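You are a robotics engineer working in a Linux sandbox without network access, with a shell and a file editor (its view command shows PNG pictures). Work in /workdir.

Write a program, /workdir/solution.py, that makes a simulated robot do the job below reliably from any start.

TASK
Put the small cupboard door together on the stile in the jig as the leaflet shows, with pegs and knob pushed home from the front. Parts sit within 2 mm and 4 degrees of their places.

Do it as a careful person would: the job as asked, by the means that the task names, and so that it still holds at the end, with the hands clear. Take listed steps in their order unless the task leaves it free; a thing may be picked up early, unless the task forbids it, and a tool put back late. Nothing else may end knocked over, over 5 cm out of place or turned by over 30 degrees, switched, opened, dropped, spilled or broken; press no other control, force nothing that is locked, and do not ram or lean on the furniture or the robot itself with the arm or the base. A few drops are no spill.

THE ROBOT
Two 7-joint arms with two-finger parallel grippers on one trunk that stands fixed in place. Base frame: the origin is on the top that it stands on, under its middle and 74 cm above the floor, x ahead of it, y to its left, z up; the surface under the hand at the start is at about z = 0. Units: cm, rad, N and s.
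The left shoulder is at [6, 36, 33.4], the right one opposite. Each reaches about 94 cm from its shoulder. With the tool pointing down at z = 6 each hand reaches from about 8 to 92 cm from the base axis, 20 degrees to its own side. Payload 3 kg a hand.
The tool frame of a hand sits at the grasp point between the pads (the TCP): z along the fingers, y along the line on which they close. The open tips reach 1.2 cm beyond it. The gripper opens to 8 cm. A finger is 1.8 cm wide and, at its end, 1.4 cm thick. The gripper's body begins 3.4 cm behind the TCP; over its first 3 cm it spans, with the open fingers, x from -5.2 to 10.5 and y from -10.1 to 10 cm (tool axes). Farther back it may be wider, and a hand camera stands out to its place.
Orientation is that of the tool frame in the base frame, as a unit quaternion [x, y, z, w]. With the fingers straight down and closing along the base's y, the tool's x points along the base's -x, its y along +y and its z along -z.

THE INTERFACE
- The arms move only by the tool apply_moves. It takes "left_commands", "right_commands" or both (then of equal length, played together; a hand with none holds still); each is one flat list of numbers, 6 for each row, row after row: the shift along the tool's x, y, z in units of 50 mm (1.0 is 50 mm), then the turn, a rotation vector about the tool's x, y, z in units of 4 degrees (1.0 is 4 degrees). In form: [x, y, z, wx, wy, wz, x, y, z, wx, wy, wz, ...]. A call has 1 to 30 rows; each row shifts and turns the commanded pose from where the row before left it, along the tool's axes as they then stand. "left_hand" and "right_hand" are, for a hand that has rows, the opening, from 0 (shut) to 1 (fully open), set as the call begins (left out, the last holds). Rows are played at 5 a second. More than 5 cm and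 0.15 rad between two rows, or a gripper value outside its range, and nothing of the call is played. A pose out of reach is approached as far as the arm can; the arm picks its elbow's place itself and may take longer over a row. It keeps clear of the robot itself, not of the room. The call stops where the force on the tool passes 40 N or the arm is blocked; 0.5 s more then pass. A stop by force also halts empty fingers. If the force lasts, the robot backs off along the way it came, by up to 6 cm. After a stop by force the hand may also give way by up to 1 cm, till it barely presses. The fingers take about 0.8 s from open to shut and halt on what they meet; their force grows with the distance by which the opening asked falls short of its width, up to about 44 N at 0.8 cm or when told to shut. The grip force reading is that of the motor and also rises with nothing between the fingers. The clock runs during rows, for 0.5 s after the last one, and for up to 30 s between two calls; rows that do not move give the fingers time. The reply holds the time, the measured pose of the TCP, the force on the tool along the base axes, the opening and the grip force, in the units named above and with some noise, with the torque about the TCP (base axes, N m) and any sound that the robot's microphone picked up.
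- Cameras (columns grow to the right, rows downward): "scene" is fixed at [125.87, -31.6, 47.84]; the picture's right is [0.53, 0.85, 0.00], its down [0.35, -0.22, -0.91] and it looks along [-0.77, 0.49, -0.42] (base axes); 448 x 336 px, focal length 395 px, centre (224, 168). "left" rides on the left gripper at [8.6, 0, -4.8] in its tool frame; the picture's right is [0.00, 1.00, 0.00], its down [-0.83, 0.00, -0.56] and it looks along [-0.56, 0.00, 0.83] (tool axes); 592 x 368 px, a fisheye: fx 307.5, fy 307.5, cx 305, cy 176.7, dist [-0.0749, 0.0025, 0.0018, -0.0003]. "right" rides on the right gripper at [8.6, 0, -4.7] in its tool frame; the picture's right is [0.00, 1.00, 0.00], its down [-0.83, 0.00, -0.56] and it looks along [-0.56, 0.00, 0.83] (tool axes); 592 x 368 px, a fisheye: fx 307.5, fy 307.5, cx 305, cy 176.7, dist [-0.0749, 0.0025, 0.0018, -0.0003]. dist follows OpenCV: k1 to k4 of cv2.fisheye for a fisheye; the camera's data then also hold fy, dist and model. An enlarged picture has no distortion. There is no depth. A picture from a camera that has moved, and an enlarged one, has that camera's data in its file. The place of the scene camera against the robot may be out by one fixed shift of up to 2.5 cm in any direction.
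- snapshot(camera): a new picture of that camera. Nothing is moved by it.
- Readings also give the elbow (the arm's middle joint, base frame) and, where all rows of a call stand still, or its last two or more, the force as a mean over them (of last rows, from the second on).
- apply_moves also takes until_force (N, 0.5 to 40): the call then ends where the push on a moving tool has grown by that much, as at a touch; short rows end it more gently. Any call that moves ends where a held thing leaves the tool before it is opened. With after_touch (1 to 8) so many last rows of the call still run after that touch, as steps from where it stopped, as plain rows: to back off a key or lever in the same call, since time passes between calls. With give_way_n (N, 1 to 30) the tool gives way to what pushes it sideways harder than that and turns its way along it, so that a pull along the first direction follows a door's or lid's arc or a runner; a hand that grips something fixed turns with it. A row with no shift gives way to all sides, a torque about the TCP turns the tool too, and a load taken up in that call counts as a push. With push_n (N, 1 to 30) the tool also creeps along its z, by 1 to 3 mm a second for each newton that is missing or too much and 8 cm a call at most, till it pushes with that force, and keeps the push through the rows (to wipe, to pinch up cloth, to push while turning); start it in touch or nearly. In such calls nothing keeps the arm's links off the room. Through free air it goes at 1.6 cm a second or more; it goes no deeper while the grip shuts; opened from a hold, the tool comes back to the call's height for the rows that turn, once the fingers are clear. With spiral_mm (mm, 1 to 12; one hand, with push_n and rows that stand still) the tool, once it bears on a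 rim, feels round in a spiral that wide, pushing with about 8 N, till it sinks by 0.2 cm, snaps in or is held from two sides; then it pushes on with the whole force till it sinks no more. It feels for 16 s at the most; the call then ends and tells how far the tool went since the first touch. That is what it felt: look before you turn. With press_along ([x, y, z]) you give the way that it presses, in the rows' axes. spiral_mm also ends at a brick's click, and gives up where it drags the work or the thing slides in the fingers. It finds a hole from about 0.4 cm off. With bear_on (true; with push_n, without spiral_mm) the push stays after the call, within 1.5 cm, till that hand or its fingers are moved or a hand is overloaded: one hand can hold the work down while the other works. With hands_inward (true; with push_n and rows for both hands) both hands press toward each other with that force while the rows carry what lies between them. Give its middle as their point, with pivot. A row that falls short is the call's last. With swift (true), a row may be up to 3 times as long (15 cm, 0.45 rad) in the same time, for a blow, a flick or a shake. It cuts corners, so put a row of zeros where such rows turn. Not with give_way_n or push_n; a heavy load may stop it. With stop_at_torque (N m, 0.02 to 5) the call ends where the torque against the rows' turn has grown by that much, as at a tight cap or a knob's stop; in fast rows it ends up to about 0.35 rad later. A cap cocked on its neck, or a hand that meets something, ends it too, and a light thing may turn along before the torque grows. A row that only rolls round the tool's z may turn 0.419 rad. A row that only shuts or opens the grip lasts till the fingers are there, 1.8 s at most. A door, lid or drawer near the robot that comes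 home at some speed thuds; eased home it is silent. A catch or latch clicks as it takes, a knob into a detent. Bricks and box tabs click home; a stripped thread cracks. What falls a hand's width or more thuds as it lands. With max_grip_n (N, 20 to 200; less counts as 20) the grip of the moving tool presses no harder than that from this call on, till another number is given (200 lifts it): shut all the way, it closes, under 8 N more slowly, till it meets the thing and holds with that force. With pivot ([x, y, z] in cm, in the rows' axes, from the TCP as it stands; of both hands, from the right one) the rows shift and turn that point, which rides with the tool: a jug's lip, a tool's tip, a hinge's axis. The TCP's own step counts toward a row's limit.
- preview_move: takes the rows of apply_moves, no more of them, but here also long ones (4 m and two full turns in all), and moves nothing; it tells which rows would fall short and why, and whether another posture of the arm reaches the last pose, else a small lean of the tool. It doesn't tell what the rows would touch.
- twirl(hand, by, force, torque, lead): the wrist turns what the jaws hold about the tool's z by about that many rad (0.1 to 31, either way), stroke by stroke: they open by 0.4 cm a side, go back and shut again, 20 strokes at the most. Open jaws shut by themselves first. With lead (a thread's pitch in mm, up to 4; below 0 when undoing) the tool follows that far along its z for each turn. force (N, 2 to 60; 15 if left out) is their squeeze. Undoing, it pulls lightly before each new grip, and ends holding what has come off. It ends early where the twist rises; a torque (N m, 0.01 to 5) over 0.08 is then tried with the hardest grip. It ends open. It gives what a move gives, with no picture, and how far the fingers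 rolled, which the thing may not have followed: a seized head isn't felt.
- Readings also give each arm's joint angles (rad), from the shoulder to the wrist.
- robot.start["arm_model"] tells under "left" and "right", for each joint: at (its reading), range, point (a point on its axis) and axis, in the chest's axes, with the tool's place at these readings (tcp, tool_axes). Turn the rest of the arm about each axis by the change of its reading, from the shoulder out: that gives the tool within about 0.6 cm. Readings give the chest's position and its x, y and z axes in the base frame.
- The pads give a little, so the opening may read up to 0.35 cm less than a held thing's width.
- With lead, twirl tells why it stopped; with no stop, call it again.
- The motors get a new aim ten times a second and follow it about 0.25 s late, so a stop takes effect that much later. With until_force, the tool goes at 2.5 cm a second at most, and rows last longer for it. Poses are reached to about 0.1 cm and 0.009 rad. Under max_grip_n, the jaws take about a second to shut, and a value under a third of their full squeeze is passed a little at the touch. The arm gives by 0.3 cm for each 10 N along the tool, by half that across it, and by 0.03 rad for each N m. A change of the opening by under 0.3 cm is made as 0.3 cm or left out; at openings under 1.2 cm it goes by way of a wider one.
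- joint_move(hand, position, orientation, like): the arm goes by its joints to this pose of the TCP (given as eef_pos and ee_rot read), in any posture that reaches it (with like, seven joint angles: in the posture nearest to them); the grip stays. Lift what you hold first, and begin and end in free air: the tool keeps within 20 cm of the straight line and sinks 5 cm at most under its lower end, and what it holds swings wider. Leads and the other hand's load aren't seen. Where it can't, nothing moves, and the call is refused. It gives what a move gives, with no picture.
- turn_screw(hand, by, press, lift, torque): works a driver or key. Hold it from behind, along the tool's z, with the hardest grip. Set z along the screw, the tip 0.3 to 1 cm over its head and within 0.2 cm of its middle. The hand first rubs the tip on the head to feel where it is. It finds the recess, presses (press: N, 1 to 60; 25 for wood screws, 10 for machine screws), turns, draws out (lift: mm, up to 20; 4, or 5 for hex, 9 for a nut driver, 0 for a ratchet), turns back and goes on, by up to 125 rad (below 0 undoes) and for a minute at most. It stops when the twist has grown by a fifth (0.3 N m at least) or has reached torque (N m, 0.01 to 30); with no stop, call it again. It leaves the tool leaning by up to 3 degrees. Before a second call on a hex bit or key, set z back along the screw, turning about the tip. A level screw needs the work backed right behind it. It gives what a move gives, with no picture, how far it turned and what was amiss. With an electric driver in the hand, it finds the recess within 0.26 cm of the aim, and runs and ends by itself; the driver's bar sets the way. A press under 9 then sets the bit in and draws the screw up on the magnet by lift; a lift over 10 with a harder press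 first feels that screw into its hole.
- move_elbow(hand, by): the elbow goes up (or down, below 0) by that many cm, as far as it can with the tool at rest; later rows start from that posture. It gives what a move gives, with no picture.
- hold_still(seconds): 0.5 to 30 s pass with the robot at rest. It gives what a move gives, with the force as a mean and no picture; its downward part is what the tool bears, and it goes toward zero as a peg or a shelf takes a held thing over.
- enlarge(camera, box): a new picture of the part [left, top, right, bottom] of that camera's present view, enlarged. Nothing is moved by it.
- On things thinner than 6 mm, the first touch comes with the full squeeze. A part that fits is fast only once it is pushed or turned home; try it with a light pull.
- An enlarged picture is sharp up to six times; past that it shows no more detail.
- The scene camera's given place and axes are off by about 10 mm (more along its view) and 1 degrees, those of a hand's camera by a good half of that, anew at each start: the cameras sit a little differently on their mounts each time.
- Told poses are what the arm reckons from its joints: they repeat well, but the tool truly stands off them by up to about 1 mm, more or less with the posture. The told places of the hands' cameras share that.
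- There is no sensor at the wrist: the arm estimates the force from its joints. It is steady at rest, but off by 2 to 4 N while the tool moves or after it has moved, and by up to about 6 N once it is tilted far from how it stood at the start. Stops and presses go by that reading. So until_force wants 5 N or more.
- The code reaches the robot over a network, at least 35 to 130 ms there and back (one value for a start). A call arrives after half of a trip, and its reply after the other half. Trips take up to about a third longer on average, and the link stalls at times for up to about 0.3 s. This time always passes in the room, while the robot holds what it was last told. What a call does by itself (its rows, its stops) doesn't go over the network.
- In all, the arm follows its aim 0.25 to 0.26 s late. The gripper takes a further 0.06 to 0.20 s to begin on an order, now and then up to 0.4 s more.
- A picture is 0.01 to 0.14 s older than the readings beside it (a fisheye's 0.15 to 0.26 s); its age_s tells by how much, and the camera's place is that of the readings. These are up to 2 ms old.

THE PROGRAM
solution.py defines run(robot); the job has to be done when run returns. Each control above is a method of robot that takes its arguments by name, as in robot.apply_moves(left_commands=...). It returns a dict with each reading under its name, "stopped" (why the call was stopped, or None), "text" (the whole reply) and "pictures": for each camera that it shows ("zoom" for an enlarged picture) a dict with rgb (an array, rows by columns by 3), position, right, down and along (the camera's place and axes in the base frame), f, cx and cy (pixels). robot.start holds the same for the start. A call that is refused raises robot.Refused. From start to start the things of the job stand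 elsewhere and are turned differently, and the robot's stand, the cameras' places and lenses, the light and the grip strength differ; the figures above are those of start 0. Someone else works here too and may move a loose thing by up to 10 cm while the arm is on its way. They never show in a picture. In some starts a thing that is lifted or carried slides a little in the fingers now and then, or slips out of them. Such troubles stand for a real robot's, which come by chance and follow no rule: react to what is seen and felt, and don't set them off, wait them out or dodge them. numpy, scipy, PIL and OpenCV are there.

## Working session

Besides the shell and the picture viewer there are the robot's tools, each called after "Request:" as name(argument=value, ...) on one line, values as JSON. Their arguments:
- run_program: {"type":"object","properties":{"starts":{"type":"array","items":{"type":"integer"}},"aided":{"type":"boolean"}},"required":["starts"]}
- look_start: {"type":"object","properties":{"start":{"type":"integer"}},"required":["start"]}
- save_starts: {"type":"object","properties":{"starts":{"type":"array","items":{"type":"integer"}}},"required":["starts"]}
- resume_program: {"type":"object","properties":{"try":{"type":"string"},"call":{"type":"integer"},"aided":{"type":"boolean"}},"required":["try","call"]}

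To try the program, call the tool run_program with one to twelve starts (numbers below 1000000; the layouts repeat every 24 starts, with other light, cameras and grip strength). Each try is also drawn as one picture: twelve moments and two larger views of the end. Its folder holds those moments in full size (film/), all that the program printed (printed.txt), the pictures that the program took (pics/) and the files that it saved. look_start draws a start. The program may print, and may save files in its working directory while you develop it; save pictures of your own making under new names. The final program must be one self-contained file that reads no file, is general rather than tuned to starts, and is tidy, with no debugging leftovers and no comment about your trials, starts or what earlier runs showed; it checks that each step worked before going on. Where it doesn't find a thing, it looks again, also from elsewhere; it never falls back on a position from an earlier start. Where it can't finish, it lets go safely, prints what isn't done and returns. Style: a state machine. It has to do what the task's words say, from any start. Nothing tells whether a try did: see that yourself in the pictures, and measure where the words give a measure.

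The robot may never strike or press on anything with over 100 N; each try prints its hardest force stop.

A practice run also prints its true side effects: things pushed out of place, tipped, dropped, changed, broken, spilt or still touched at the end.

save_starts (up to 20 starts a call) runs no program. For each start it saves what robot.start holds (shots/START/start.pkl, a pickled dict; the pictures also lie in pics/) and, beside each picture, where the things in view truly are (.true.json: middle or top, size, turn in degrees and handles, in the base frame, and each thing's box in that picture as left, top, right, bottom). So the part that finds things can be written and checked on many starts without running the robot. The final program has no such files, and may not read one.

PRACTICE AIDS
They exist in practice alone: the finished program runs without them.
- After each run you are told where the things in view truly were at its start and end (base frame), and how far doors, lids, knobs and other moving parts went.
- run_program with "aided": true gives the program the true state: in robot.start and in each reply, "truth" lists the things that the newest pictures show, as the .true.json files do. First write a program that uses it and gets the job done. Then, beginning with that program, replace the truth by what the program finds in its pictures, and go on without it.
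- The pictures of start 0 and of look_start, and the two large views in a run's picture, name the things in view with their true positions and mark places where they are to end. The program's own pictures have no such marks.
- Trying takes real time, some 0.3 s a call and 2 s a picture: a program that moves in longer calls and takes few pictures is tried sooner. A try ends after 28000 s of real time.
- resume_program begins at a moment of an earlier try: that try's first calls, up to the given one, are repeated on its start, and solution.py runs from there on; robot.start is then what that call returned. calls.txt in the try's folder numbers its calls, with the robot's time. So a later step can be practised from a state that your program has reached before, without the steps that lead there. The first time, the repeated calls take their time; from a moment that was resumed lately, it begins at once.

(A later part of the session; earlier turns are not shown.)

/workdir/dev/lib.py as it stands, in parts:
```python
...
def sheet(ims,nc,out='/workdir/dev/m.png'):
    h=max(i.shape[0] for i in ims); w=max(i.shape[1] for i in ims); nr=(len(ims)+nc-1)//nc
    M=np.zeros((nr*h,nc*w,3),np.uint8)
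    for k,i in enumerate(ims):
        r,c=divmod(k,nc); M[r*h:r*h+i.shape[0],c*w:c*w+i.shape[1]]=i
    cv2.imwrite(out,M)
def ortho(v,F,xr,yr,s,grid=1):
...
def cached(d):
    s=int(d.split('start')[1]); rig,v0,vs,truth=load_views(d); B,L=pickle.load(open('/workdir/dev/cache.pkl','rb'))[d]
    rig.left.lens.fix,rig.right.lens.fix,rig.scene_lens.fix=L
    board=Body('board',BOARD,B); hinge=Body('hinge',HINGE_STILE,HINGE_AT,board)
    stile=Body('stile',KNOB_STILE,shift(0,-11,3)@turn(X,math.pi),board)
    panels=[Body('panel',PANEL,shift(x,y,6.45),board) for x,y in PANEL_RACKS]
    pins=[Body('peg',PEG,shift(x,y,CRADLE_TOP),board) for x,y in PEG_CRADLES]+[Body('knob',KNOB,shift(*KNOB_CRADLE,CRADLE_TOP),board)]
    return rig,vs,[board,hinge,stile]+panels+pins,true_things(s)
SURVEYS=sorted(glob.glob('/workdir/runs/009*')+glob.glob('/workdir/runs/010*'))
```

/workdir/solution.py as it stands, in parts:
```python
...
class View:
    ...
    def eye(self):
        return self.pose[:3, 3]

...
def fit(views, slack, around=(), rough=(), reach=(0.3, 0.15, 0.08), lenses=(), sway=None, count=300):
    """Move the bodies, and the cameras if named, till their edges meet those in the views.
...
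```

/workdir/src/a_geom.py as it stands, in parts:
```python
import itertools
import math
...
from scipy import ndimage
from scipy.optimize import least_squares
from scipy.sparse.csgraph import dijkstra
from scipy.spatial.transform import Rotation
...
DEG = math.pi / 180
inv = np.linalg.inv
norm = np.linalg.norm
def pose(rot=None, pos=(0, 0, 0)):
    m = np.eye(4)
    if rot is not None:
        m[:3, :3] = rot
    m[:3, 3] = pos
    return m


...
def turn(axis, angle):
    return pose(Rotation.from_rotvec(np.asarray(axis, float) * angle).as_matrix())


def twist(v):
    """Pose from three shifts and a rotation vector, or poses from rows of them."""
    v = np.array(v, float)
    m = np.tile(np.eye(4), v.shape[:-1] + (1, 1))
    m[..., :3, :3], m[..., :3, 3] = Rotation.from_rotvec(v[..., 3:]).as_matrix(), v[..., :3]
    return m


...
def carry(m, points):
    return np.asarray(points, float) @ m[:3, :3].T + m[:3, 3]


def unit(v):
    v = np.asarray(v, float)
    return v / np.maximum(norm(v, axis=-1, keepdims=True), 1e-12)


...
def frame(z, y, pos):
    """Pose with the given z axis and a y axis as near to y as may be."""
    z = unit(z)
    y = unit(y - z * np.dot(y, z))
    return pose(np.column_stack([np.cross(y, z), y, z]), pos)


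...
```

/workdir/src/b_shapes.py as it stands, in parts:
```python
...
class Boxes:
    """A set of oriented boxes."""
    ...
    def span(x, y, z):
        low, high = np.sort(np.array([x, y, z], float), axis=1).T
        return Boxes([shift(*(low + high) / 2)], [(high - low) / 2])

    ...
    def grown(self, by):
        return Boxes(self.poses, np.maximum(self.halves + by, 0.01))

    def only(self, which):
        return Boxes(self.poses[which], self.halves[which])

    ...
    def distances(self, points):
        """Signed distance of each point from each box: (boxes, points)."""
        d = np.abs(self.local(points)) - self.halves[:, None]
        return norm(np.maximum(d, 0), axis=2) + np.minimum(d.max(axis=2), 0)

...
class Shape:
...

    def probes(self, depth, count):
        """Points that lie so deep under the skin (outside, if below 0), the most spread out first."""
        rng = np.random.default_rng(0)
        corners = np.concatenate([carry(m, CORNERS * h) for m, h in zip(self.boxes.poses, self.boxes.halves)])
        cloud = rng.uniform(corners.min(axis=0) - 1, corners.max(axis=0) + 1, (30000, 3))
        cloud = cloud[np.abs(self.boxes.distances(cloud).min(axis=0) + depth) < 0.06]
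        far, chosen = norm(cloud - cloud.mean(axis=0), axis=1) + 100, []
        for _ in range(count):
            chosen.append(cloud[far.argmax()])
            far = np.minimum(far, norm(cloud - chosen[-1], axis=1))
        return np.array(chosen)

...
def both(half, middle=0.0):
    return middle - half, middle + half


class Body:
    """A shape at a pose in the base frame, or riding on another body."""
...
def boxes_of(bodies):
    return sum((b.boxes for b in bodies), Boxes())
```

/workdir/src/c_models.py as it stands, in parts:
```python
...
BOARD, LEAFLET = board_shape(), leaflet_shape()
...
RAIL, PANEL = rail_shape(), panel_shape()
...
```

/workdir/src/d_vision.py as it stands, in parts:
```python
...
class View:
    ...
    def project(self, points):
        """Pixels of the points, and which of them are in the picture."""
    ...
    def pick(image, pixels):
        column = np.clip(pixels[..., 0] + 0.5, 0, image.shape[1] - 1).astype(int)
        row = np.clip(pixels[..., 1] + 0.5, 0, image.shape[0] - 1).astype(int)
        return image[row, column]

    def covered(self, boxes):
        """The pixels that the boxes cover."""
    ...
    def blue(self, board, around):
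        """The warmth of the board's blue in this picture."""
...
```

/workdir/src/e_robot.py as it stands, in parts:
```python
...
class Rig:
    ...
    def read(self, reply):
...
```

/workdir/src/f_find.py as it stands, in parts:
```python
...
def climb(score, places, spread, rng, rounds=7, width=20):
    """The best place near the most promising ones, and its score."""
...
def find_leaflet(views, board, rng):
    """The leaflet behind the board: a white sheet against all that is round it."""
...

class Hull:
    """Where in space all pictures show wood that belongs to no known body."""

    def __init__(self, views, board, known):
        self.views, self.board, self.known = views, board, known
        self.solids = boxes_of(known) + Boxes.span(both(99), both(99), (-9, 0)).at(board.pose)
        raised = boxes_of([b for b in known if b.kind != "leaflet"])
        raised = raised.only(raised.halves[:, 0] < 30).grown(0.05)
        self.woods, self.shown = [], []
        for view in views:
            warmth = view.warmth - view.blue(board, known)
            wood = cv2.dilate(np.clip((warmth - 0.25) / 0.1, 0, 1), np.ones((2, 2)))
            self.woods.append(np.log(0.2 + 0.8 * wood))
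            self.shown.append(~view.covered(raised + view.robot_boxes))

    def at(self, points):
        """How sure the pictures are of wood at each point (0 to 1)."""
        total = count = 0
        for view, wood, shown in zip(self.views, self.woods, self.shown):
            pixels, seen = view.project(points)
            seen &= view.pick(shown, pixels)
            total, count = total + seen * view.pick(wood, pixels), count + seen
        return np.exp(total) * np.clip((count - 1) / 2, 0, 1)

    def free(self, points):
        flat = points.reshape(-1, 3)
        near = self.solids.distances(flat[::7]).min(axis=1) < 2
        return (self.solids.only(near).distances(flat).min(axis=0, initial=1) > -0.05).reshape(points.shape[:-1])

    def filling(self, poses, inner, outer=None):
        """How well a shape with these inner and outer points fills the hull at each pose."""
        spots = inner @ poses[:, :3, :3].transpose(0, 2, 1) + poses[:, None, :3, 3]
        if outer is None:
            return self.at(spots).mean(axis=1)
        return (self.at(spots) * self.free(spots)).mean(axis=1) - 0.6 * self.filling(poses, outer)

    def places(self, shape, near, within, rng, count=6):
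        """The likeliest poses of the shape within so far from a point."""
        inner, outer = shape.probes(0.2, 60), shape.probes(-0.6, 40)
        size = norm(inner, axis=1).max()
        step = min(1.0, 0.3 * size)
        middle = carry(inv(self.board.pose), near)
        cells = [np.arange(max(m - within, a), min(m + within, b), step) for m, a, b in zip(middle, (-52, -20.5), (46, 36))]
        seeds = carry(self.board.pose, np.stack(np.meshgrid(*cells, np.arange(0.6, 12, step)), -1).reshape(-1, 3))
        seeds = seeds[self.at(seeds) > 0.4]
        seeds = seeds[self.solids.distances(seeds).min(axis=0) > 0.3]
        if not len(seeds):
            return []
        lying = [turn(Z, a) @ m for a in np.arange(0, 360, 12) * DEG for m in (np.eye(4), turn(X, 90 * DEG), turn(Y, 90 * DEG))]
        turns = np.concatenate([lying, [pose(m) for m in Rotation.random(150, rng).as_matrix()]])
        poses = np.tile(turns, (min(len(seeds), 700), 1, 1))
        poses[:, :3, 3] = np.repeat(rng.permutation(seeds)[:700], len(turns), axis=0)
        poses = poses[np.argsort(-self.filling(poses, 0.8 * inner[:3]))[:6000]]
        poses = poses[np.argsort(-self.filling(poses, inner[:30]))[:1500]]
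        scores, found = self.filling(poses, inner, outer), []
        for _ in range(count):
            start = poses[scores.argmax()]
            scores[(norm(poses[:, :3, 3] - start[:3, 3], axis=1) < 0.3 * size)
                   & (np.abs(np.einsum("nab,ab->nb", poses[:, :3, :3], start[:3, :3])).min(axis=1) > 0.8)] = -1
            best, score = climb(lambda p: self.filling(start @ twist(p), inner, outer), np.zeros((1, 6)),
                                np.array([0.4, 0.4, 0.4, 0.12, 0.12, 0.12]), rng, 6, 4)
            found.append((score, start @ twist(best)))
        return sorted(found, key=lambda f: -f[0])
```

```bash
cd /workdir; python3 - <<'E'
p='/workdir/src/f_find.py'; s=open(p).read()
a=s.index("class Hull:")
s=s[:a]+'''class Hull:
    """Where in space all pictures show wood that belongs to no known body.

    The floor is as warm as wood, so only wood seen against the board, the table round it or,
    for half, the leaflet counts as proof.
    """

    def __init__(self, views, board, known):
        self.views, self.board, self.maps = views, board, []
        self.solids = boxes_of(known) + Boxes.span(both(99), both(99), (-9, 0)).at(board.pose)
        raised = boxes_of([b for b in known if b.kind != "leaflet"])
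        raised = raised.only(raised.halves[:, 0] < 30).grown(0.05)
        ground = Boxes.span((-56, 48), (-21, 36), (-0.1, 0)).at(board.pose)
        for view in views:
            wood = np.clip((view.warmth - view.blue(board, known) - 0.25) / 0.1, 0, 1)
            doubt = np.log(0.2 + 0.8 * cv2.dilate(wood, np.ones((2, 2))))
            proof = np.where(view.covered(boxes_of([b for b in known if b.kind == "leaflet"])), 0.5, view.covered(ground))
            shown = view.valid & ~view.covered(raised + view.robot_boxes)
            self.maps.append((np.dstack([doubt, proof, np.ones_like(proof)]) * shown[..., None]).astype(np.float32))

    def at(self, points):
        """How sure the pictures are of wood at each point (0 to 1)."""
        total = 0
        for view, image in zip(self.views, self.maps):
            pixels, seen = view.project(points)
            total = total + seen[..., None] * view.pick(image, pixels)
        return np.exp(total[..., 0]) * np.minimum(total[..., 1] / 2, 1) * np.clip((total[..., 2] - 1) / 2, 0, 1)

    def filling(self, poses, inner, outer=None):
        """How well a shape with these inner and outer points fills the hull at each pose."""
        spots = inner @ poses[:, :3, :3].transpose(0, 2, 1) + poses[:, None, :3, 3]
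        if outer is None:
            return self.at(spots).mean(axis=1)
        flat = spots.reshape(-1, 3)
        near = self.solids.only(self.solids.distances(flat[::97]).min(axis=1) < 2)
        free = (near.distances(flat).min(axis=0, initial=1) > -0.05).reshape(spots.shape[:2])
        return (self.at(spots) * free).mean(axis=1) - 0.6 * self.filling(poses, outer)

    def lumps(self, near, within, step):
        """The connected parts of the hull within so far from a point, as lists of points, the largest first."""
        middle = carry(inv(self.board.pose), near)
        cells = [np.arange(max(m - within, low), min(m + within, high), step)
                 for m, low, high in zip(middle, (-52, -22), (46, 36))]
        points = carry(self.board.pose, np.stack(np.meshgrid(*cells, np.arange(0.5, 16, step)), axis=-1))
        inside = self.at(points) > 0.4
        inside[inside] = self.solids.distances(points[inside]).min(axis=0) > 0.25
        labels, count = ndimage.label(inside, np.ones((3, 3, 3)))
        return sorted((points[labels == k + 1] for k in range(count)), key=len, reverse=True)

    def guesses(self, shape, lump, rng):
        """The likeliest poses of the shape in a lump."""
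        inner, outer = shape.probes(0.2, 60), shape.probes(-0.6, 40)
        seeds = rng.permutation(lump)[:200]
        poses = np.tile(TURNS, (len(seeds), 1, 1))
        poses[:, :3, 3] = np.repeat(seeds, len(TURNS), axis=0)
        poses = poses[np.argsort(-self.filling(poses, 0.8 * inner[:3]))[:5000]]
        poses = poses[np.argsort(-self.filling(poses, inner[:20]))[:800]]
        scores, found = self.filling(poses, inner, outer), []
        for _ in range(4):
            start = poses[scores.argmax()]
            scores[(norm(poses[:, :3, 3] - start[:3, 3], axis=1) < 0.3 * norm(inner[0]))
                   & (np.abs(np.einsum("nab,ab->nb", poses[:, :3, :3], start[:3, :3])).min(axis=1) > 0.8)] = -1
            best, score = climb(lambda p: self.filling(start @ twist(p), inner, outer), np.zeros((1, 6)),
                                np.array([0.4, 0.4, 0.4, 0.1, 0.1, 0.1]), rng, 6, 4)
            if score > 0.35:
                found.append(start @ twist(best))
        return found


TURNS = np.array([turn(Z, a) @ m for a in np.arange(0, 360, 12) * DEG for m in (np.eye(4), turn(X, 90 * DEG), turn(Y, 90 * DEG))]
                 + [pose(m) for m in Rotation.random(200, 1).as_matrix()])


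def levelled(m):
    """The pose tipped so that its most upright axis is plumb."""
    axis = m[:3, np.abs(m[2, :3]).argmax()]
    tip = Rotation.align_vectors([np.sign(axis[2]) * Z], [axis])[0].as_matrix()
    return pose(tip @ m[:3, :3], m[:3, 3])


def find_parts(kind, shape, wanted, views, board, known, rng, near=None, within=60):
    """Up to so many bodies of a shape, lying anyhow, that the known bodies do not account for."""
    extent = np.ptp(shape.edges[:, 0], axis=0)
    step = min(1.0, 0.2 * extent.max())
    found, hopeless = [], []
    while len(found) < wanted:
        hull = Hull(views, board, known + found)
        lumps = [lump for lump in hull.lumps(board.middle if near is None else near, within, step)
                 if len(lump) * step ** 3 > 0.12 * extent.prod() and not any(np.array_equal(lump, h) for h in hopeless)]
        for lump in lumps[:8]:
            trials = []
            for m in hull.guesses(shape, lump, rng):
                for start in (m, levelled(m), levelled(m) @ turn(np.eye(3)[extent.argmax()], 90 * DEG)):
                    body = Body(kind, shape, start)
                    share, count = fit(views, {body: [0.6, 0.6, 0.6, 0.15, 0.15, 0.15]}, known + found,
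                                       reach=(0.7, 0.35, 0.15), count=60)[body]
                    trials.append((share * min(1, count / 120), body))
                if max(t[0] for t in trials) > 0.72:
                    break
            share, body = max(trials, key=lambda t: t[0], default=(0, None))
            print('     lump',len(lump),carry(inv(board.pose),lump.mean(0)).round(0),np.round([t[0] for t in trials],2))#DBG
            if share > 0.58:
                found.append(body)
                break
            hopeless.append(lump)
        else:
            break
    return found
'''
open(p,'w').write(s)
p='/workdir/src/b_shapes.py'; s=open(p).read()
s=s.replace("    def probes(self","    @functools.lru_cache\n    def probes(self")
open(p,'w').write(s)
p='/workdir/src/a_geom.py'; s=open(p).read()
s=s.replace("import itertools","import functools\nimport itertools").replace("from scipy.optimize import least_squares\n","")
open(p,'w').write(s)
E
cat > dev/t10.py <<'E'
exec(open('/workdir/dev/lib.py').read())
for d in SURVEYS[int(sys.argv[1]):int(sys.argv[2])]:
    rig,vs,bodies,truth=cached(d); board=bodies[0]; t=time.process_time()
    LP,sc=find_leaflet(vs,board,rig.rng); lf=Body('leaflet',LEAFLET,LP)
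    r=fit(vs,{lf:[1,1,.01,.001,.001,.05]},bodies,reach=(.8,.4,.2)); bodies.append(lf)
    tr=[x for x in truth if 'rail' in x['name']]; print(d[-7:])
    rs=find_parts('rail',RAIL,3,vs,board,bodies,rig.rng)
    print('  ->',[(norm(b.middle-min(tr,key=lambda x:norm(b.middle-x['centre']))['centre']).round(2).item(),int(np.abs(b.pose[2,:3]).argmax())) for b in rs],round(time.process_time()-t,1))
    pickle.dump([b.pose for b in [lf]+rs],open(d+'/found.pkl','wb'))
E
export OMP_NUM_THREADS=1 OPENBLAS_NUM_THREADS=1; python3 dev/t10.py 0 7 > /tmp/a & python3 dev/t10.py 7 14 > /tmp/b; wait; cat /tmp/a /tmp/b
```

```text
_start0
     lump 577 [-39. -18.  12.] [0.31 0.23 0.3  0.22 0.28 0.28 0.24 0.24 0.25 0.26 0.31 0.33]
     lump 392 [-26. -17.   7.] [0.63 0.64 0.37 0.41 0.44 0.39 0.28 0.27 0.25 0.36 0.35 0.66]
     lump 394 [11. 24. 13.] [0.26 0.23 0.25 0.29 0.29 0.26 0.21 0.25 0.32 0.19 0.16 0.16]
     lump 239 [-25. -17.   9.] [0.48 0.45 0.37 0.34 0.39 0.36 0.31 0.24 0.24 0.34 0.32 0.41]
     lump 185 [-1. 27. 13.] [0.26 0.22 0.22 0.26 0.16 0.22 0.21 0.22 0.2  0.28 0.26 0.22]
     lump 155 [-1. 24.  6.] [0.33 0.26 0.3  0.32 0.23 0.23 0.28 0.26 0.3  0.27 0.28 0.23]
     lump 146 [-46. -13.  12.] [0.3  0.16 0.15 0.22 0.22 0.28 0.29 0.24 0.2 ]
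     lump 143 [-14.  29.  13.] [0.27 0.18 0.2  0.24 0.16 0.18 0.33 0.18 0.17 0.19 0.16 0.2 ]
     lump 137 [-30. -20.  14.] [0.34 0.31 0.2  0.35 0.36 0.23 0.26 0.28 0.2  0.25 0.29 0.22]
     lump 132 [-13.  25.   4.] [0.29 0.27 0.25 0.37 0.24 0.2  0.29 0.25 0.26 0.29 0.28 0.34]
  -> [(0.03, 1)] 21.2
start17
     lump 464 [-10.  23.   3.] [0.8  0.42 0.34]
     lump 249 [-23. -20.  12.] [0.18 0.24 0.25 0.2  0.22 0.21 0.13 0.2  0.19 0.21 0.22 0.23]
     lump 187 [-10.  26.   4.] [0.36 0.31 0.34 0.37 0.27 0.31 0.35 0.23 0.19 0.36 0.22 0.27]
     lump 156 [-7. 19.  2.] [0.8  0.81 0.36]
     lump 126 [ -7. -17.   3.] [0.81 0.81 0.51]
  -> [(0.1, 0), (0.12, 1), (0.13, 1)] 8.9
start27
     lump 266 [-12. -21.   9.] [0.21 0.2  0.21 0.3  0.25 0.27]
     lump 230 [-29.   0.   6.] [0.71 0.71 0.35 0.7  0.73 0.27]
     lump 271 [-12. -21.   9.] [0.22 0.22 0.19]
     lump 128 [-3. 28.  6.] [0.32 0.22 0.24 0.22 0.2  0.2  0.26 0.24 0.27 0.32 0.2  0.19]
     lump 124 [-15.  25.   4.] [0.29 0.2  0.21 0.27 0.3  0.22 0.28 0.32 0.18 0.31 0.24 0.31]
     lump 117 [-30.  -2.   4.] [0.8  0.8  0.38]
     lump 278 [-12. -21.   9.] [0.24 0.22 0.21 0.24 0.21 0.18 0.28 0.29 0.24]
     lump 131 [-3. 28.  6.] [0.31 0.24 0.25 0.2  0.18 0.2  0.32 0.25 0.28 0.28 0.19 0.18]
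     lump 126 [-15.  25.   4.] [0.28 0.2  0.18 0.31 0.25 0.23 0.31 0.25 0.22 0.2  0.22 0.42]
     lump 104 [ 7. 32. 14.] [0.16 0.23 0.23 0.2  0.19 0.3  0.26 0.21 0.3  0.3  0.17 0.19]
     lump 95 [-17.  29.  13.] [0.26 0.19 0.15 0.24 0.17 0.2  0.33 0.12 0.18 0.22 0.19 0.3 ]
     lump 94 [-4. 31. 13.] [0.24 0.19 0.17 0.23 0.32 0.28 0.25 0.25 0.23 0.26 0.17 0.2 ]
     lump 92 [-6. 14.  3.] [0.82 0.83 0.34]
  -> [(0.09, 2), (0.18, 1), (0.13, 1)] 22.8
start28
     lump 372 [  0. -18.   9.] [0.78 0.79 0.34]
     lump 176 [ 9. 25.  6.] [0.24 0.19 0.25 0.25 0.2  0.21 0.23 0.28 0.23 0.22 0.25 0.26]
     lump 171 [-5. 12.  4.] [0.73 0.74 0.42]
     lump 192 [10. 25.  6.] [0.22 0.33 0.27 0.27 0.29 0.22 0.25 0.2  0.21 0.26 0.22 0.16]
     lump 155 [11. 28. 13.] [0.2  0.25 0.22 0.18 0.2  0.22 0.24 0.21 0.2  0.15 0.25 0.21]
     lump 133 [-4. 27. 13.] [0.29 0.19 0.24 0.2  0.21 0.16 0.22 0.18 0.2  0.22 0.19 0.17]
     lump 124 [-4. 23.  4.] [0.28 0.32 0.28 0.26 0.21 0.23 0.28 0.25 0.28 0.24 0.23 0.2 ]
     lump 69 [21. 11. 14.] [0.23 0.23 0.28 0.25 0.23 0.24 0.26 0.24 0.23 0.23 0.24 0.23]
     lump 56 [22. 27.  6.] []
     lump 50 [21. 30. 11.] []
     lump 33 [-8. 13.  3.] [0.62 0.44 0.7  0.24 0.27 0.22 0.24 0.24 0.25 0.32 0.26 0.17]
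  -> [(0.12, 1), (0.19, 1), (0.51, 1)] 18.4
start29
     lump 532 [-10.  28.  10.] [0.24 0.26 0.3  0.27 0.22 0.24 0.25 0.24 0.21 0.27 0.25 0.22]
     lump 457 [-23.  29.  10.] [0.3  0.25 0.25 0.32 0.4  0.36 0.22 0.26 0.22 0.27 0.22 0.27]
     lump 310 [ 3. 28. 13.] [0.19 0.14 0.2  0.29 0.23 0.23 0.32 0.21 0.22 0.27 0.18 0.2 ]
     lump 209 [-12. -21.   7.] [0.21 0.13 0.16]
     lump 132 [-24.  -1.   5.] [0.8  0.82 0.35]
     lump 542 [-10.  28.  10.] [0.31 0.3  0.31 0.3  0.28 0.24 0.26 0.23 0.19 0.24 0.22 0.24]
     lump 518 [-23.  29.   9.] [0.31 0.34 0.29 0.34 0.28 0.21 0.23 0.23 0.23 0.23 0.25 0.26]
     lump 323 [ 3. 28. 13.] [0.3  0.22 0.18 0.15 0.17 0.22 0.24 0.14 0.18 0.29 0.28 0.28]
     lump 219 [-12. -21.   7.] [0.18 0.18 0.14 0.18 0.17 0.19]
     lump 95 [-3. 12.  3.] [0.82 0.82 0.47]
     lump 568 [-23.  29.   9.] [0.31 0.27 0.27 0.28 0.22 0.28 0.25 0.24 0.27 0.33 0.23 0.22]
     lump 555 [-10.  28.  10.] [0.29 0.29 0.3  0.25 0.23 0.26 0.32 0.24 0.19 0.25 0.27 0.23]
     lump 340 [ 3. 27. 13.] [0.33 0.23 0.16 0.15 0.2  0.23 0.28 0.17 0.22 0.3  0.26 0.25]
     lump 220 [-12. -21.   7.] [0.14 0.15 0.14 0.18 0.18 0.19 0.16 0.14 0.15]
     lump 94 [-15.  15.   3.] [0.78 0.79 0.45]
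  -> [(0.17, 1), (0.19, 1), (0.13, 1)] 27.5
start30
     lump 130 [-35. -10.   3.] [0.79 0.79 0.49]
     lump 122 [-19.  31.   4.] [0.27 0.26 0.21 0.22 0.3  0.28 0.31 0.26 0.18 0.21 0.19 0.3 ]
     lump 100 [-16.   1.   3.] [0.76 0.76 0.54]
     lump 125 [-19.  31.   4.] [0.26 0.21 0.2  0.27 0.31 0.28 0.29 0.27 0.24 0.26 0.21 0.29]
     lump 102 [-5. 29.  6.] [0.26 0.27 0.25 0.33 0.31 0.26 0.33 0.24 0.29 0.28 0.21 0.24]
     lump 92 [  8. -21.   6.] [0.25 0.3  0.22 0.19 0.2  0.19 0.31 0.2  0.25 0.16 0.15 0.21]
     lump 92 [-19.  -6.   3.] [0.81 0.8  0.36]
  -> [(0.14, 1), (0.11, 1), (0.09, 1)] 13.3
start31
     lump 498 [-33. -18.  11.] [0.22 0.31 0.21 0.22 0.2  0.16 0.24 0.21 0.18 0.22 0.22 0.2 ]
     lump 335 [-24.  -6.   6.] [0.76 0.76 0.38]
     lump 448 [-33. -18.  10.] [0.24 0.31 0.21 0.19 0.14 0.12 0.21 0.23 0.19 0.19 0.18 0.18]
     lump 240 [-26.  -5.   6.] [0.59 0.65 0.33 0.34 0.32 0.38 0.42 0.39 0.22 0.38 0.4  0.39]
     lump 417 [-32. -18.  10.] [0.27 0.22 0.32 0.2  0.26 0.18 0.21 0.17 0.18 0.21 0.23 0.18]
     lump 124 [-15.  22.   3.] [0.36 0.26 0.28 0.28 0.29 0.26 0.29 0.25 0.24 0.28 0.29 0.26]
     lump 114 [10. 25. 13.] [0.33 0.28 0.2  0.28 0.23 0.25 0.34 0.25 0.24 0.28 0.18 0.24]
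     lump 104 [-29.  -4.   3.] [0.67 0.69 0.34 0.42 0.49 0.32 0.35 0.38 0.58 0.62 0.65 0.34]
  -> [(0.19, 1), (0.31, 2), (0.21, 1)] 17.9
start35
     lump 133 [-8. 26.  4.] [0.28 0.26 0.28 0.25 0.24 0.18 0.29 0.28 0.24 0.26 0.25 0.29]
     lump 125 [ 4. 26.  6.] [0.27 0.25 0.2  0.31 0.26 0.19 0.34 0.24 0.24 0.28 0.23 0.31]
     lump 117 [-23.  -6.   8.] [0.74 0.75 0.34]
     lump 127 [ 4. 26.  6.] [0.28 0.24 0.24 0.31 0.21 0.14 0.24 0.26 0.24 0.24 0.27 0.29]
     lump 113 [-14.  -7.   3.] [0.84 0.83 0.45]
     lump 134 [-8. 26.  4.] [0.32 0.3  0.31 0.27 0.27 0.31 0.33 0.27 0.23 0.26 0.23 0.2 ]
     lump 91 [-2. 11.  3.] [0.82 0.83 0.32]
  -> [(0.14, 2), (0.11, 1), (0.17, 1)] 12.8
start36
     lump 425 [-44. -11.  13.] [0.18 0.19 0.16 0.2  0.22 0.18 0.16 0.16 0.14 0.24 0.21 0.19]
     lump 300 [-23. -13.   5.] [0.61 0.61 0.3  0.3  0.3  0.32 0.26 0.27 0.26 0.23 0.25 0.22]
     lump 246 [-48.  -8.  13.] []
     lump 184 [-24. -13.   6.] [0.48 0.5  0.32 0.37 0.32 0.69 0.68 0.67 0.41 0.38 0.32 0.7 ]
     lump 140 [-21.  32.   4.] [0.36 0.28 0.24 0.25 0.23 0.24 0.26 0.23 0.25 0.22 0.24 0.24]
     lump 135 [-9. 31.  6.] [0.25 0.24 0.23 0.28 0.19 0.15 0.26 0.23 0.26 0.28 0.2  0.2 ]
     lump 109 [-26.  14.   3.] [0.73 0.74 0.33]
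  -> [(0.18, 1), (0.18, 1), (0.24, 1)] 13.7
start37
     lump 598 [ -1. -20.  10.] [0.77 0.79 0.43]
     lump 172 [ 11. -21.   8.] [0.24 0.28 0.24 0.24 0.26 0.26]
     lump 135 [-23.  31.   5.] [0.31 0.28 0.2  0.25 0.31 0.28 0.29 0.29 0.29 0.28 0.31 0.35]
     lump 123 [-10.  29.   6.] [0.31 0.33 0.27 0.33 0.22 0.24 0.26 0.26 0.27 0.27 0.23 0.29]
     lump 110 [-5. 17.  3.] [0.84 0.83 0.45]
     lump 136 [-23.  31.   5.] [0.31 0.23 0.24 0.27 0.32 0.29 0.29 0.34 0.32 0.31 0.29 0.29]
     lump 77 [-35.   3.   2.] [0.7  0.8  0.32]
  -> [(0.11, 2), (0.06, 1), (0.2, 1)] 11.5
start40
     lump 366 [-21. -20.   9.] [0.25 0.36 0.27 0.3  0.19 0.2  0.26 0.27 0.26 0.26 0.24 0.18]
     lump 218 [ 4. 32. 13.] [0.2  0.17 0.27 0.31 0.22 0.24 0.3  0.23 0.23 0.35 0.2  0.24]
     lump 178 [-21.  30.   4.] [0.29 0.19 0.19 0.23 0.2  0.24 0.29 0.2  0.21 0.28 0.24 0.23]
     lump 159 [-8. 30.  6.] [0.27 0.16 0.19 0.19 0.22 0.2  0.24 0.16 0.22 0.29 0.2  0.21]
     lump 135 [-22.  33.  13.] [0.24 0.11 0.14 0.17 0.19 0.17 0.3  0.21 0.2  0.22 0.21 0.17]
     lump 117 [-35.  -9.   9.] [0.7  0.7  0.32 0.34 0.38 0.38 0.42 0.44 0.37 0.56 0.56 0.29]
     lump 247 [-11. -21.   6.] [0.12 0.15 0.16 0.21 0.22 0.21 0.17 0.19 0.16]
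     lump 220 [ 4. 32. 13.] [0.22 0.14 0.19 0.36 0.2  0.18 0.33 0.36 0.22 0.26 0.2  0.2 ]
     lump 136 [-22.  33.  13.] [0.27 0.13 0.16 0.17 0.21 0.18 0.29 0.25 0.19 0.26 0.22 0.17]
     lump 95 [-29.   7.   3.] [0.28 0.26 0.49 0.69 0.67 0.33 0.42 0.43 0.27 0.27 0.43 0.29]
     lump 258 [-11. -21.   6.] [0.15 0.15 0.16 0.16 0.18 0.19 0.25 0.23 0.21 0.17 0.19 0.19]
     lump 222 [ 4. 32. 13.] [0.16 0.24 0.22 0.31 0.24 0.29 0.35 0.25 0.22 0.27 0.2  0.2 ]
     lump 160 [-8. 30.  6.] [0.29 0.25 0.24 0.26 0.19 0.18 0.26 0.18 0.18 0.27 0.23 0.19]
     lump 139 [-22.  33.  13.] [0.26 0.13 0.16 0.18 0.17 0.25 0.25 0.22 0.21 0.25 0.23 0.21]
     lump 97 [-8. 33. 13.] [0.22 0.2  0.21 0.22 0.22 0.22 0.23 0.19 0.24 0.21 0.21 0.15]
     lump 90 [-17.  14.   3.] [0.74 0.74 0.3 ]
  -> [(0.23, 2), (0.31, 1), (0.27, 1)] 31.6
start42
     lump 3562 [ 7. 28. 10.] [0.27 0.28 0.22 0.2  0.29 0.23 0.2  0.28 0.21 0.21 0.25 0.2 ]
     lump 1088 [-19. -17.   9.] [0.36 0.42 0.51 0.56 0.65 0.21 0.25 0.24 0.26 0.22 0.23 0.18]
     lump 3584 [ 7. 28. 10.] [0.21 0.21 0.17 0.33 0.29 0.22 0.23 0.2  0.19 0.25 0.24 0.23]
     lump 576 [-27. -16.  10.] [0.25 0.21 0.17 0.36 0.23 0.19 0.35 0.28 0.2  0.3  0.14 0.22]
     lump 104 [-11.  -7.   3.] [0.85 0.85 0.51]
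     lump 3641 [ 7. 28. 10.] [0.31 0.25 0.24 0.26 0.22 0.22 0.24 0.25 0.27 0.2  0.25 0.21]
     lump 584 [-27. -16.  10.] [0.33 0.21 0.2  0.22 0.15 0.14 0.35 0.09 0.1  0.23 0.27 0.35]
     lump 94 [-33.   6.   3.] [0.84 0.84 0.41]
  -> [(0.52, 1), (0.12, 1), (0.13, 1)] 15.5
start44
     lump 3653 [13. 24. 10.] [0.24 0.25 0.27 0.27 0.25 0.33 0.32 0.33 0.33 0.27 0.32 0.3 ]
     lump 498 [-15. -20.   7.] [0.26 0.29 0.28 0.29 0.26 0.2  0.26 0.24 0.25 0.24 0.18 0.24]
     lump 178 [ -6. -15.   5.] [0.84 0.8  0.34]
     lump 3677 [13. 24. 10.] [0.26 0.23 0.21 0.22 0.17 0.22 0.28 0.25 0.19 0.27 0.15 0.16]
     lump 417 [-16. -20.   7.] [0.19 0.18 0.16 0.25 0.23 0.27 0.16 0.21 0.18 0.26 0.26 0.19]
     lump 98 [-30.  13.   3.] [0.76 0.76 0.42]
     lump 3694 [13. 24. 10.] [0.24 0.2  0.2  0.27 0.23 0.23 0.27 0.25 0.23 0.31 0.27 0.23]
     lump 339 [-10. -21.   5.] [0.23 0.16 0.18 0.21 0.22 0.23 0.21 0.2  0.18 0.21 0.2  0.22]
     lump 96 [-6. 11.  3.] [0.75 0.76 0.32]
  -> [(0.09, 1), (0.24, 1), (0.16, 1)] 16.9
start45
     lump 150 [ 13. -21.   8.] [0.25 0.25 0.21]
     lump 132 [-20.  28.   4.] [0.32 0.38 0.5  0.24 0.34 0.39 0.28 0.25 0.24 0.31 0.26 0.22]
     lump 131 [-8. 32.  5.] [0.27 0.3  0.29 0.27 0.23 0.25 0.26 0.35 0.27 0.3  0.27 0.24]
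     lump 97 [-34.   7.   9.] [0.59 0.61 0.39 0.38 0.35 0.49 0.46 0.51 0.35 0.56 0.56 0.35]
     lump 132 [-8. 32.  5.] [0.27 0.29 0.26 0.26 0.23 0.25 0.26 0.31 0.25 0.26 0.26 0.25]
     lump 97 [-17.  19.   2.] [0.48 0.45 0.54 0.54 0.66 0.45 0.46 0.56 0.39 0.38 0.42 0.39]
     lump 60 [-21.  33.  13.] [0.3  0.3  0.29 0.29 0.32 0.29 0.22 0.3  0.29 0.26 0.26 0.25]
     lump 56 [-30.  -7.   3.] [0.71 0.71 0.37 0.46 0.47 0.25 0.5  0.41 0.71 0.51 0.52 0.29]
  -> [(0.14, 2), (0.19, 0), (0.06, 1)] 18.0
```

```bash
cd /workdir; python3 - <<'E'
p='/workdir/src/f_find.py'; s=open(p).read()
s=s.replace('''            wood = np.clip((view.warmth - view.blue(board, known) - 0.25) / 0.1, 0, 1)
            doubt = np.log(0.2 + 0.8 * cv2.dilate(wood, np.ones((2, 2))))
            proof = np.where(view.covered(boxes_of([b for b in known if b.kind == "leaflet"])), 0.5, view.covered(ground))
            shown = view.valid & ~view.covered(raised + view.robot_boxes)
''','''            shown = view.valid & ~view.covered(raised + view.robot_boxes)
            paper = view.covered(boxes_of([b for b in known if b.kind == "leaflet"]))
            pale = view.blue(board, known) + 0.26
            if (paper & shown).sum() > 2000:
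                pale = np.where(paper, np.clip(np.percentile(view.warmth[paper & shown], 35), pale, pale + 0.08), pale)
            wood = np.clip((view.warmth - pale) / 0.1, 0, 1)
            doubt = np.log(0.2 + 0.8 * cv2.dilate(wood, np.ones((2, 2))))
            proof = np.where(paper, 0.3, view.covered(ground))
''')
s=s.replace('''    def at(self, points):
        """How sure the pictures are of wood at each point (0 to 1)."""
''','''    def at(self, points, enough=2):
        """How sure the pictures are of wood at each point (0 to 1), if so many proofs are enough."""
''').replace("np.minimum(total[..., 1] / 2, 1)","np.minimum(total[..., 1] / enough, 1)")
s=s.replace('''as lists of points, the largest first."""''','''as lists of points, the surest first."""''')
s=s.replace("        return sorted((points[labels == k + 1] for k in range(count)), key=len, reverse=True)","        return sorted((points[labels == k + 1] for k in range(count)),\n                      key=lambda lump: -np.sort(self.at(lump, len(self.views)))[-50:].sum())")
s=s.replace("for half, the leaflet","for less, the leaflet").replace("lumps[:8]","lumps[:4]")
open(p,'w').write(s)
E
export OMP_NUM_THREADS=1 OPENBLAS_NUM_THREADS=1; python3 dev/t10.py 0 7 > /tmp/a & python3 dev/t10.py 7 14 > /tmp/b; wait; cat /tmp/a /tmp/b | cut -c1-100
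cat > dev/t11.py <<'E'
exec(open('/workdir/dev/lib.py').read())
rows=[]
for d in SURVEYS[2:8]:
    rig,vs,bodies,truth=cached(d); P=pickle.load(open(d+'/found.pkl','rb')); rails=[Body('rail',RAIL,m) for m in P[1:]]
    tr=[x for x in truth if 'rail' in x['name']]
    for b in rails:
        name=min(tr,key=lambda x:norm(b.middle-x['centre']))['name']
        for side in(1,-1):
            F=b.pose@frame(side*X,Y,(1.6*side,0,0)); ims=[]
            vv=sorted(vs,key=lambda v:-unit(v.eye-F[:3,3])@F[:3,2])[:4]
            for v in vv:
                im=ortho(v,F,(-5,5),(-1.5,1.5),20,100); cv2.putText(im,f'{name[:3]} {unit(v.eye-F[:3,3])@F[:3,2]:.2f}',(0,58),0,.4,(0,0,255),1); ims.append(im)
            rows+=ims
sheet(rows,8)
E
python3 dev/t11.py
```

```text
_start0
     lump 83 [-9. 11.  3.] [0.81 0.8  0.4 ]
     lump 382 [-26. -17.   7.] [0.35 0.34 0.28 0.42 0.42 0.28 0.47 0.57 0.42 0.28 0.3  0.26]
     lump 75 [-0. 24.  5.] [0.28 0.23 0.15 0.32 0.2  0.21 0.31 0.31 0.23 0.27 0.26 0.28]
     lump 87 [-13.  25.   3.] [0.36 0.31 0.29 0.28 0.24 0.28 0.25 0.27 0.23 0.32 0.24 0.47]
     lump 566 [-39. -18.  12.] [0.3  0.27 0.33 0.33 0.25 0.29 0.28 0.23 0.22 0.36 0.32 0.25]
  -> [(0.16, 1)] 11.9
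start17
     lump 385 [-10.  23.   3.] [0.82 0.44 0.3 ]
     lump 144 [-7. 19.  2.] [0.81 0.8  0.37]
     lump 123 [ -7. -17.   3.] [0.8  0.8  0.51]
  -> [(0.1, 0), (0.12, 1), (0.13, 1)] 5.2
start27
     lump 90 [-6. 14.  3.] [0.84 0.84 0.41]
     lump 230 [-29.   0.   6.] [0.72 0.72 0.32]
     lump 124 [-27.   2.   8.] [0.72 0.72 0.28]
  -> [(0.13, 1), (0.18, 1), (0.11, 2)] 5.0
start28
     lump 167 [-5. 12.  4.] [0.74 0.74 0.41]
     lump 169 [-11. -18.   7.] [0.52 0.79 0.4 ]
     lump 33 [-8. 13.  3.] [0.56 0.61 0.65 0.29 0.26 0.23 0.3  0.24 0.18]
  -> [(0.18, 1), (0.11, 1), (0.6, 1)] 6.3
start29
     lump 91 [-15.  15.   3.] [0.79 0.79 0.49]
     lump 92 [-3. 12.  3.] [0.83 0.82 0.3 ]
     lump 130 [-24.  -1.   5.] [0.44 0.3  0.8 ]
  -> [(0.13, 1), (0.18, 1), (0.17, 1)] 5.2
start30
     lump 128 [-35. -10.   3.] [0.8  0.79 0.51]
     lump 97 [-17.   1.   3.] [0.76 0.77 0.48]
     lump 91 [-19.  -6.   3.] [0.81 0.83 0.29]
  -> [(0.14, 1), (0.11, 1), (0.1, 1)] 4.9
start31
     lump 332 [-24.  -6.   5.] [0.77 0.77 0.33]
     lump 237 [-26.  -5.   6.] [0.64 0.66 0.32 0.37 0.36 0.36 0.65 0.66 0.3  0.39 0.36 0.36]
     lump 124 [-24.  -6.   8.] [0.67 0.68 0.3  0.29 0.36 0.35 0.33 0.35 0.38 0.34 0.39 0.35]
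  -> [(0.19, 1), (0.22, 1), (0.23, 2)] 8.8
start35
     lump 91 [-2. 11.  3.] [0.82 0.82 0.39]
     lump 111 [-14.  -7.   3.] [0.77 0.77 0.27]
     lump 117 [-23.  -6.   8.] [0.74 0.73 0.29]
  -> [(0.17, 1), (0.12, 1), (0.14, 2)] 5.0
start36
     lump 107 [-26.  14.   3.] [0.76 0.75 0.32]
     lump 294 [-23. -13.   5.] [0.6  0.6  0.33 0.2  0.28 0.24 0.29 0.31 0.68 0.22 0.24 0.22]
     lump 142 [-21. -14.   4.] [0.7  0.73 0.36]
  -> [(0.23, 1), (0.2, 1), (0.19, 1)] 6.3
start37
     lump 98 [-5. 17.  3.] [0.84 0.83 0.45]
     lump 65 [-35.   3.   2.] [0.82 0.8  0.56]
     lump 584 [ -1. -20.  10.] [0.24 0.19 0.21 0.32 0.24 0.25 0.29 0.32 0.31 0.28 0.18 0.16]
     lump 83 [-10.  29.   5.] [0.23 0.25 0.32 0.29 0.29 0.23 0.25 0.25 0.27 0.3  0.24 0.28]
     lump 94 [-23.  31.   4.] [0.3  0.3  0.23 0.36 0.35 0.27 0.3  0.28 0.29 0.2  0.26 0.21]
     lump 48 [ 4. 31. 12.] []
  -> [(0.06, 1), (0.21, 1)] 11.1
start40
     lump 104 [-35.  -9.   9.] [0.69 0.69 0.33 0.34 0.38 0.32 0.44 0.44 0.36 0.45 0.46 0.28]
     lump 91 [-29.   7.   3.] [0.32 0.34 0.63 0.26 0.42 0.31 0.68 0.68 0.29 0.42 0.68 0.29]
     lump 76 [-17.  14.   3.] [0.73 0.75 0.32]
  -> [(0.23, 2), (0.33, 1), (0.38, 1)] 8.2
start42
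     lump 928 [-20. -17.   9.] [0.66 0.79 0.39]
     lump 103 [-11.  -7.   3.] [0.84 0.84 0.34]
     lump 93 [-33.   6.   3.] [0.84 0.85 0.29]
  -> [(0.19, 1), (0.13, 1), (0.13, 1)] 5.0
start44
     lump 97 [-30.  13.   3.] [0.76 0.76 0.37]
     lump 123 [ -5. -15.   4.] [0.81 0.83 0.4 ]
     lump 95 [-6. 11.  3.] [0.77 0.76 0.34]
  -> [(0.24, 1), (0.09, 1), (0.16, 1)] 5.1
start45
     lump 90 [-17.  19.   2.] [0.5  0.6  0.44 0.43 0.47 0.62 0.45 0.56 0.36 0.49 0.44 0.39]
     lump 96 [-34.   7.   8.] [0.58 0.6  0.35 0.42 0.42 0.49 0.5  0.54 0.37 0.5  0.52 0.36]
     lump 52 [-30.  -7.   3.] [0.71 0.71 0.37 0.49 0.49 0.24 0.53 0.55 0.32 0.46 0.44 0.28]
  -> [(0.26, 0), (0.15, 2), (0.07, 1)] 9.5
```

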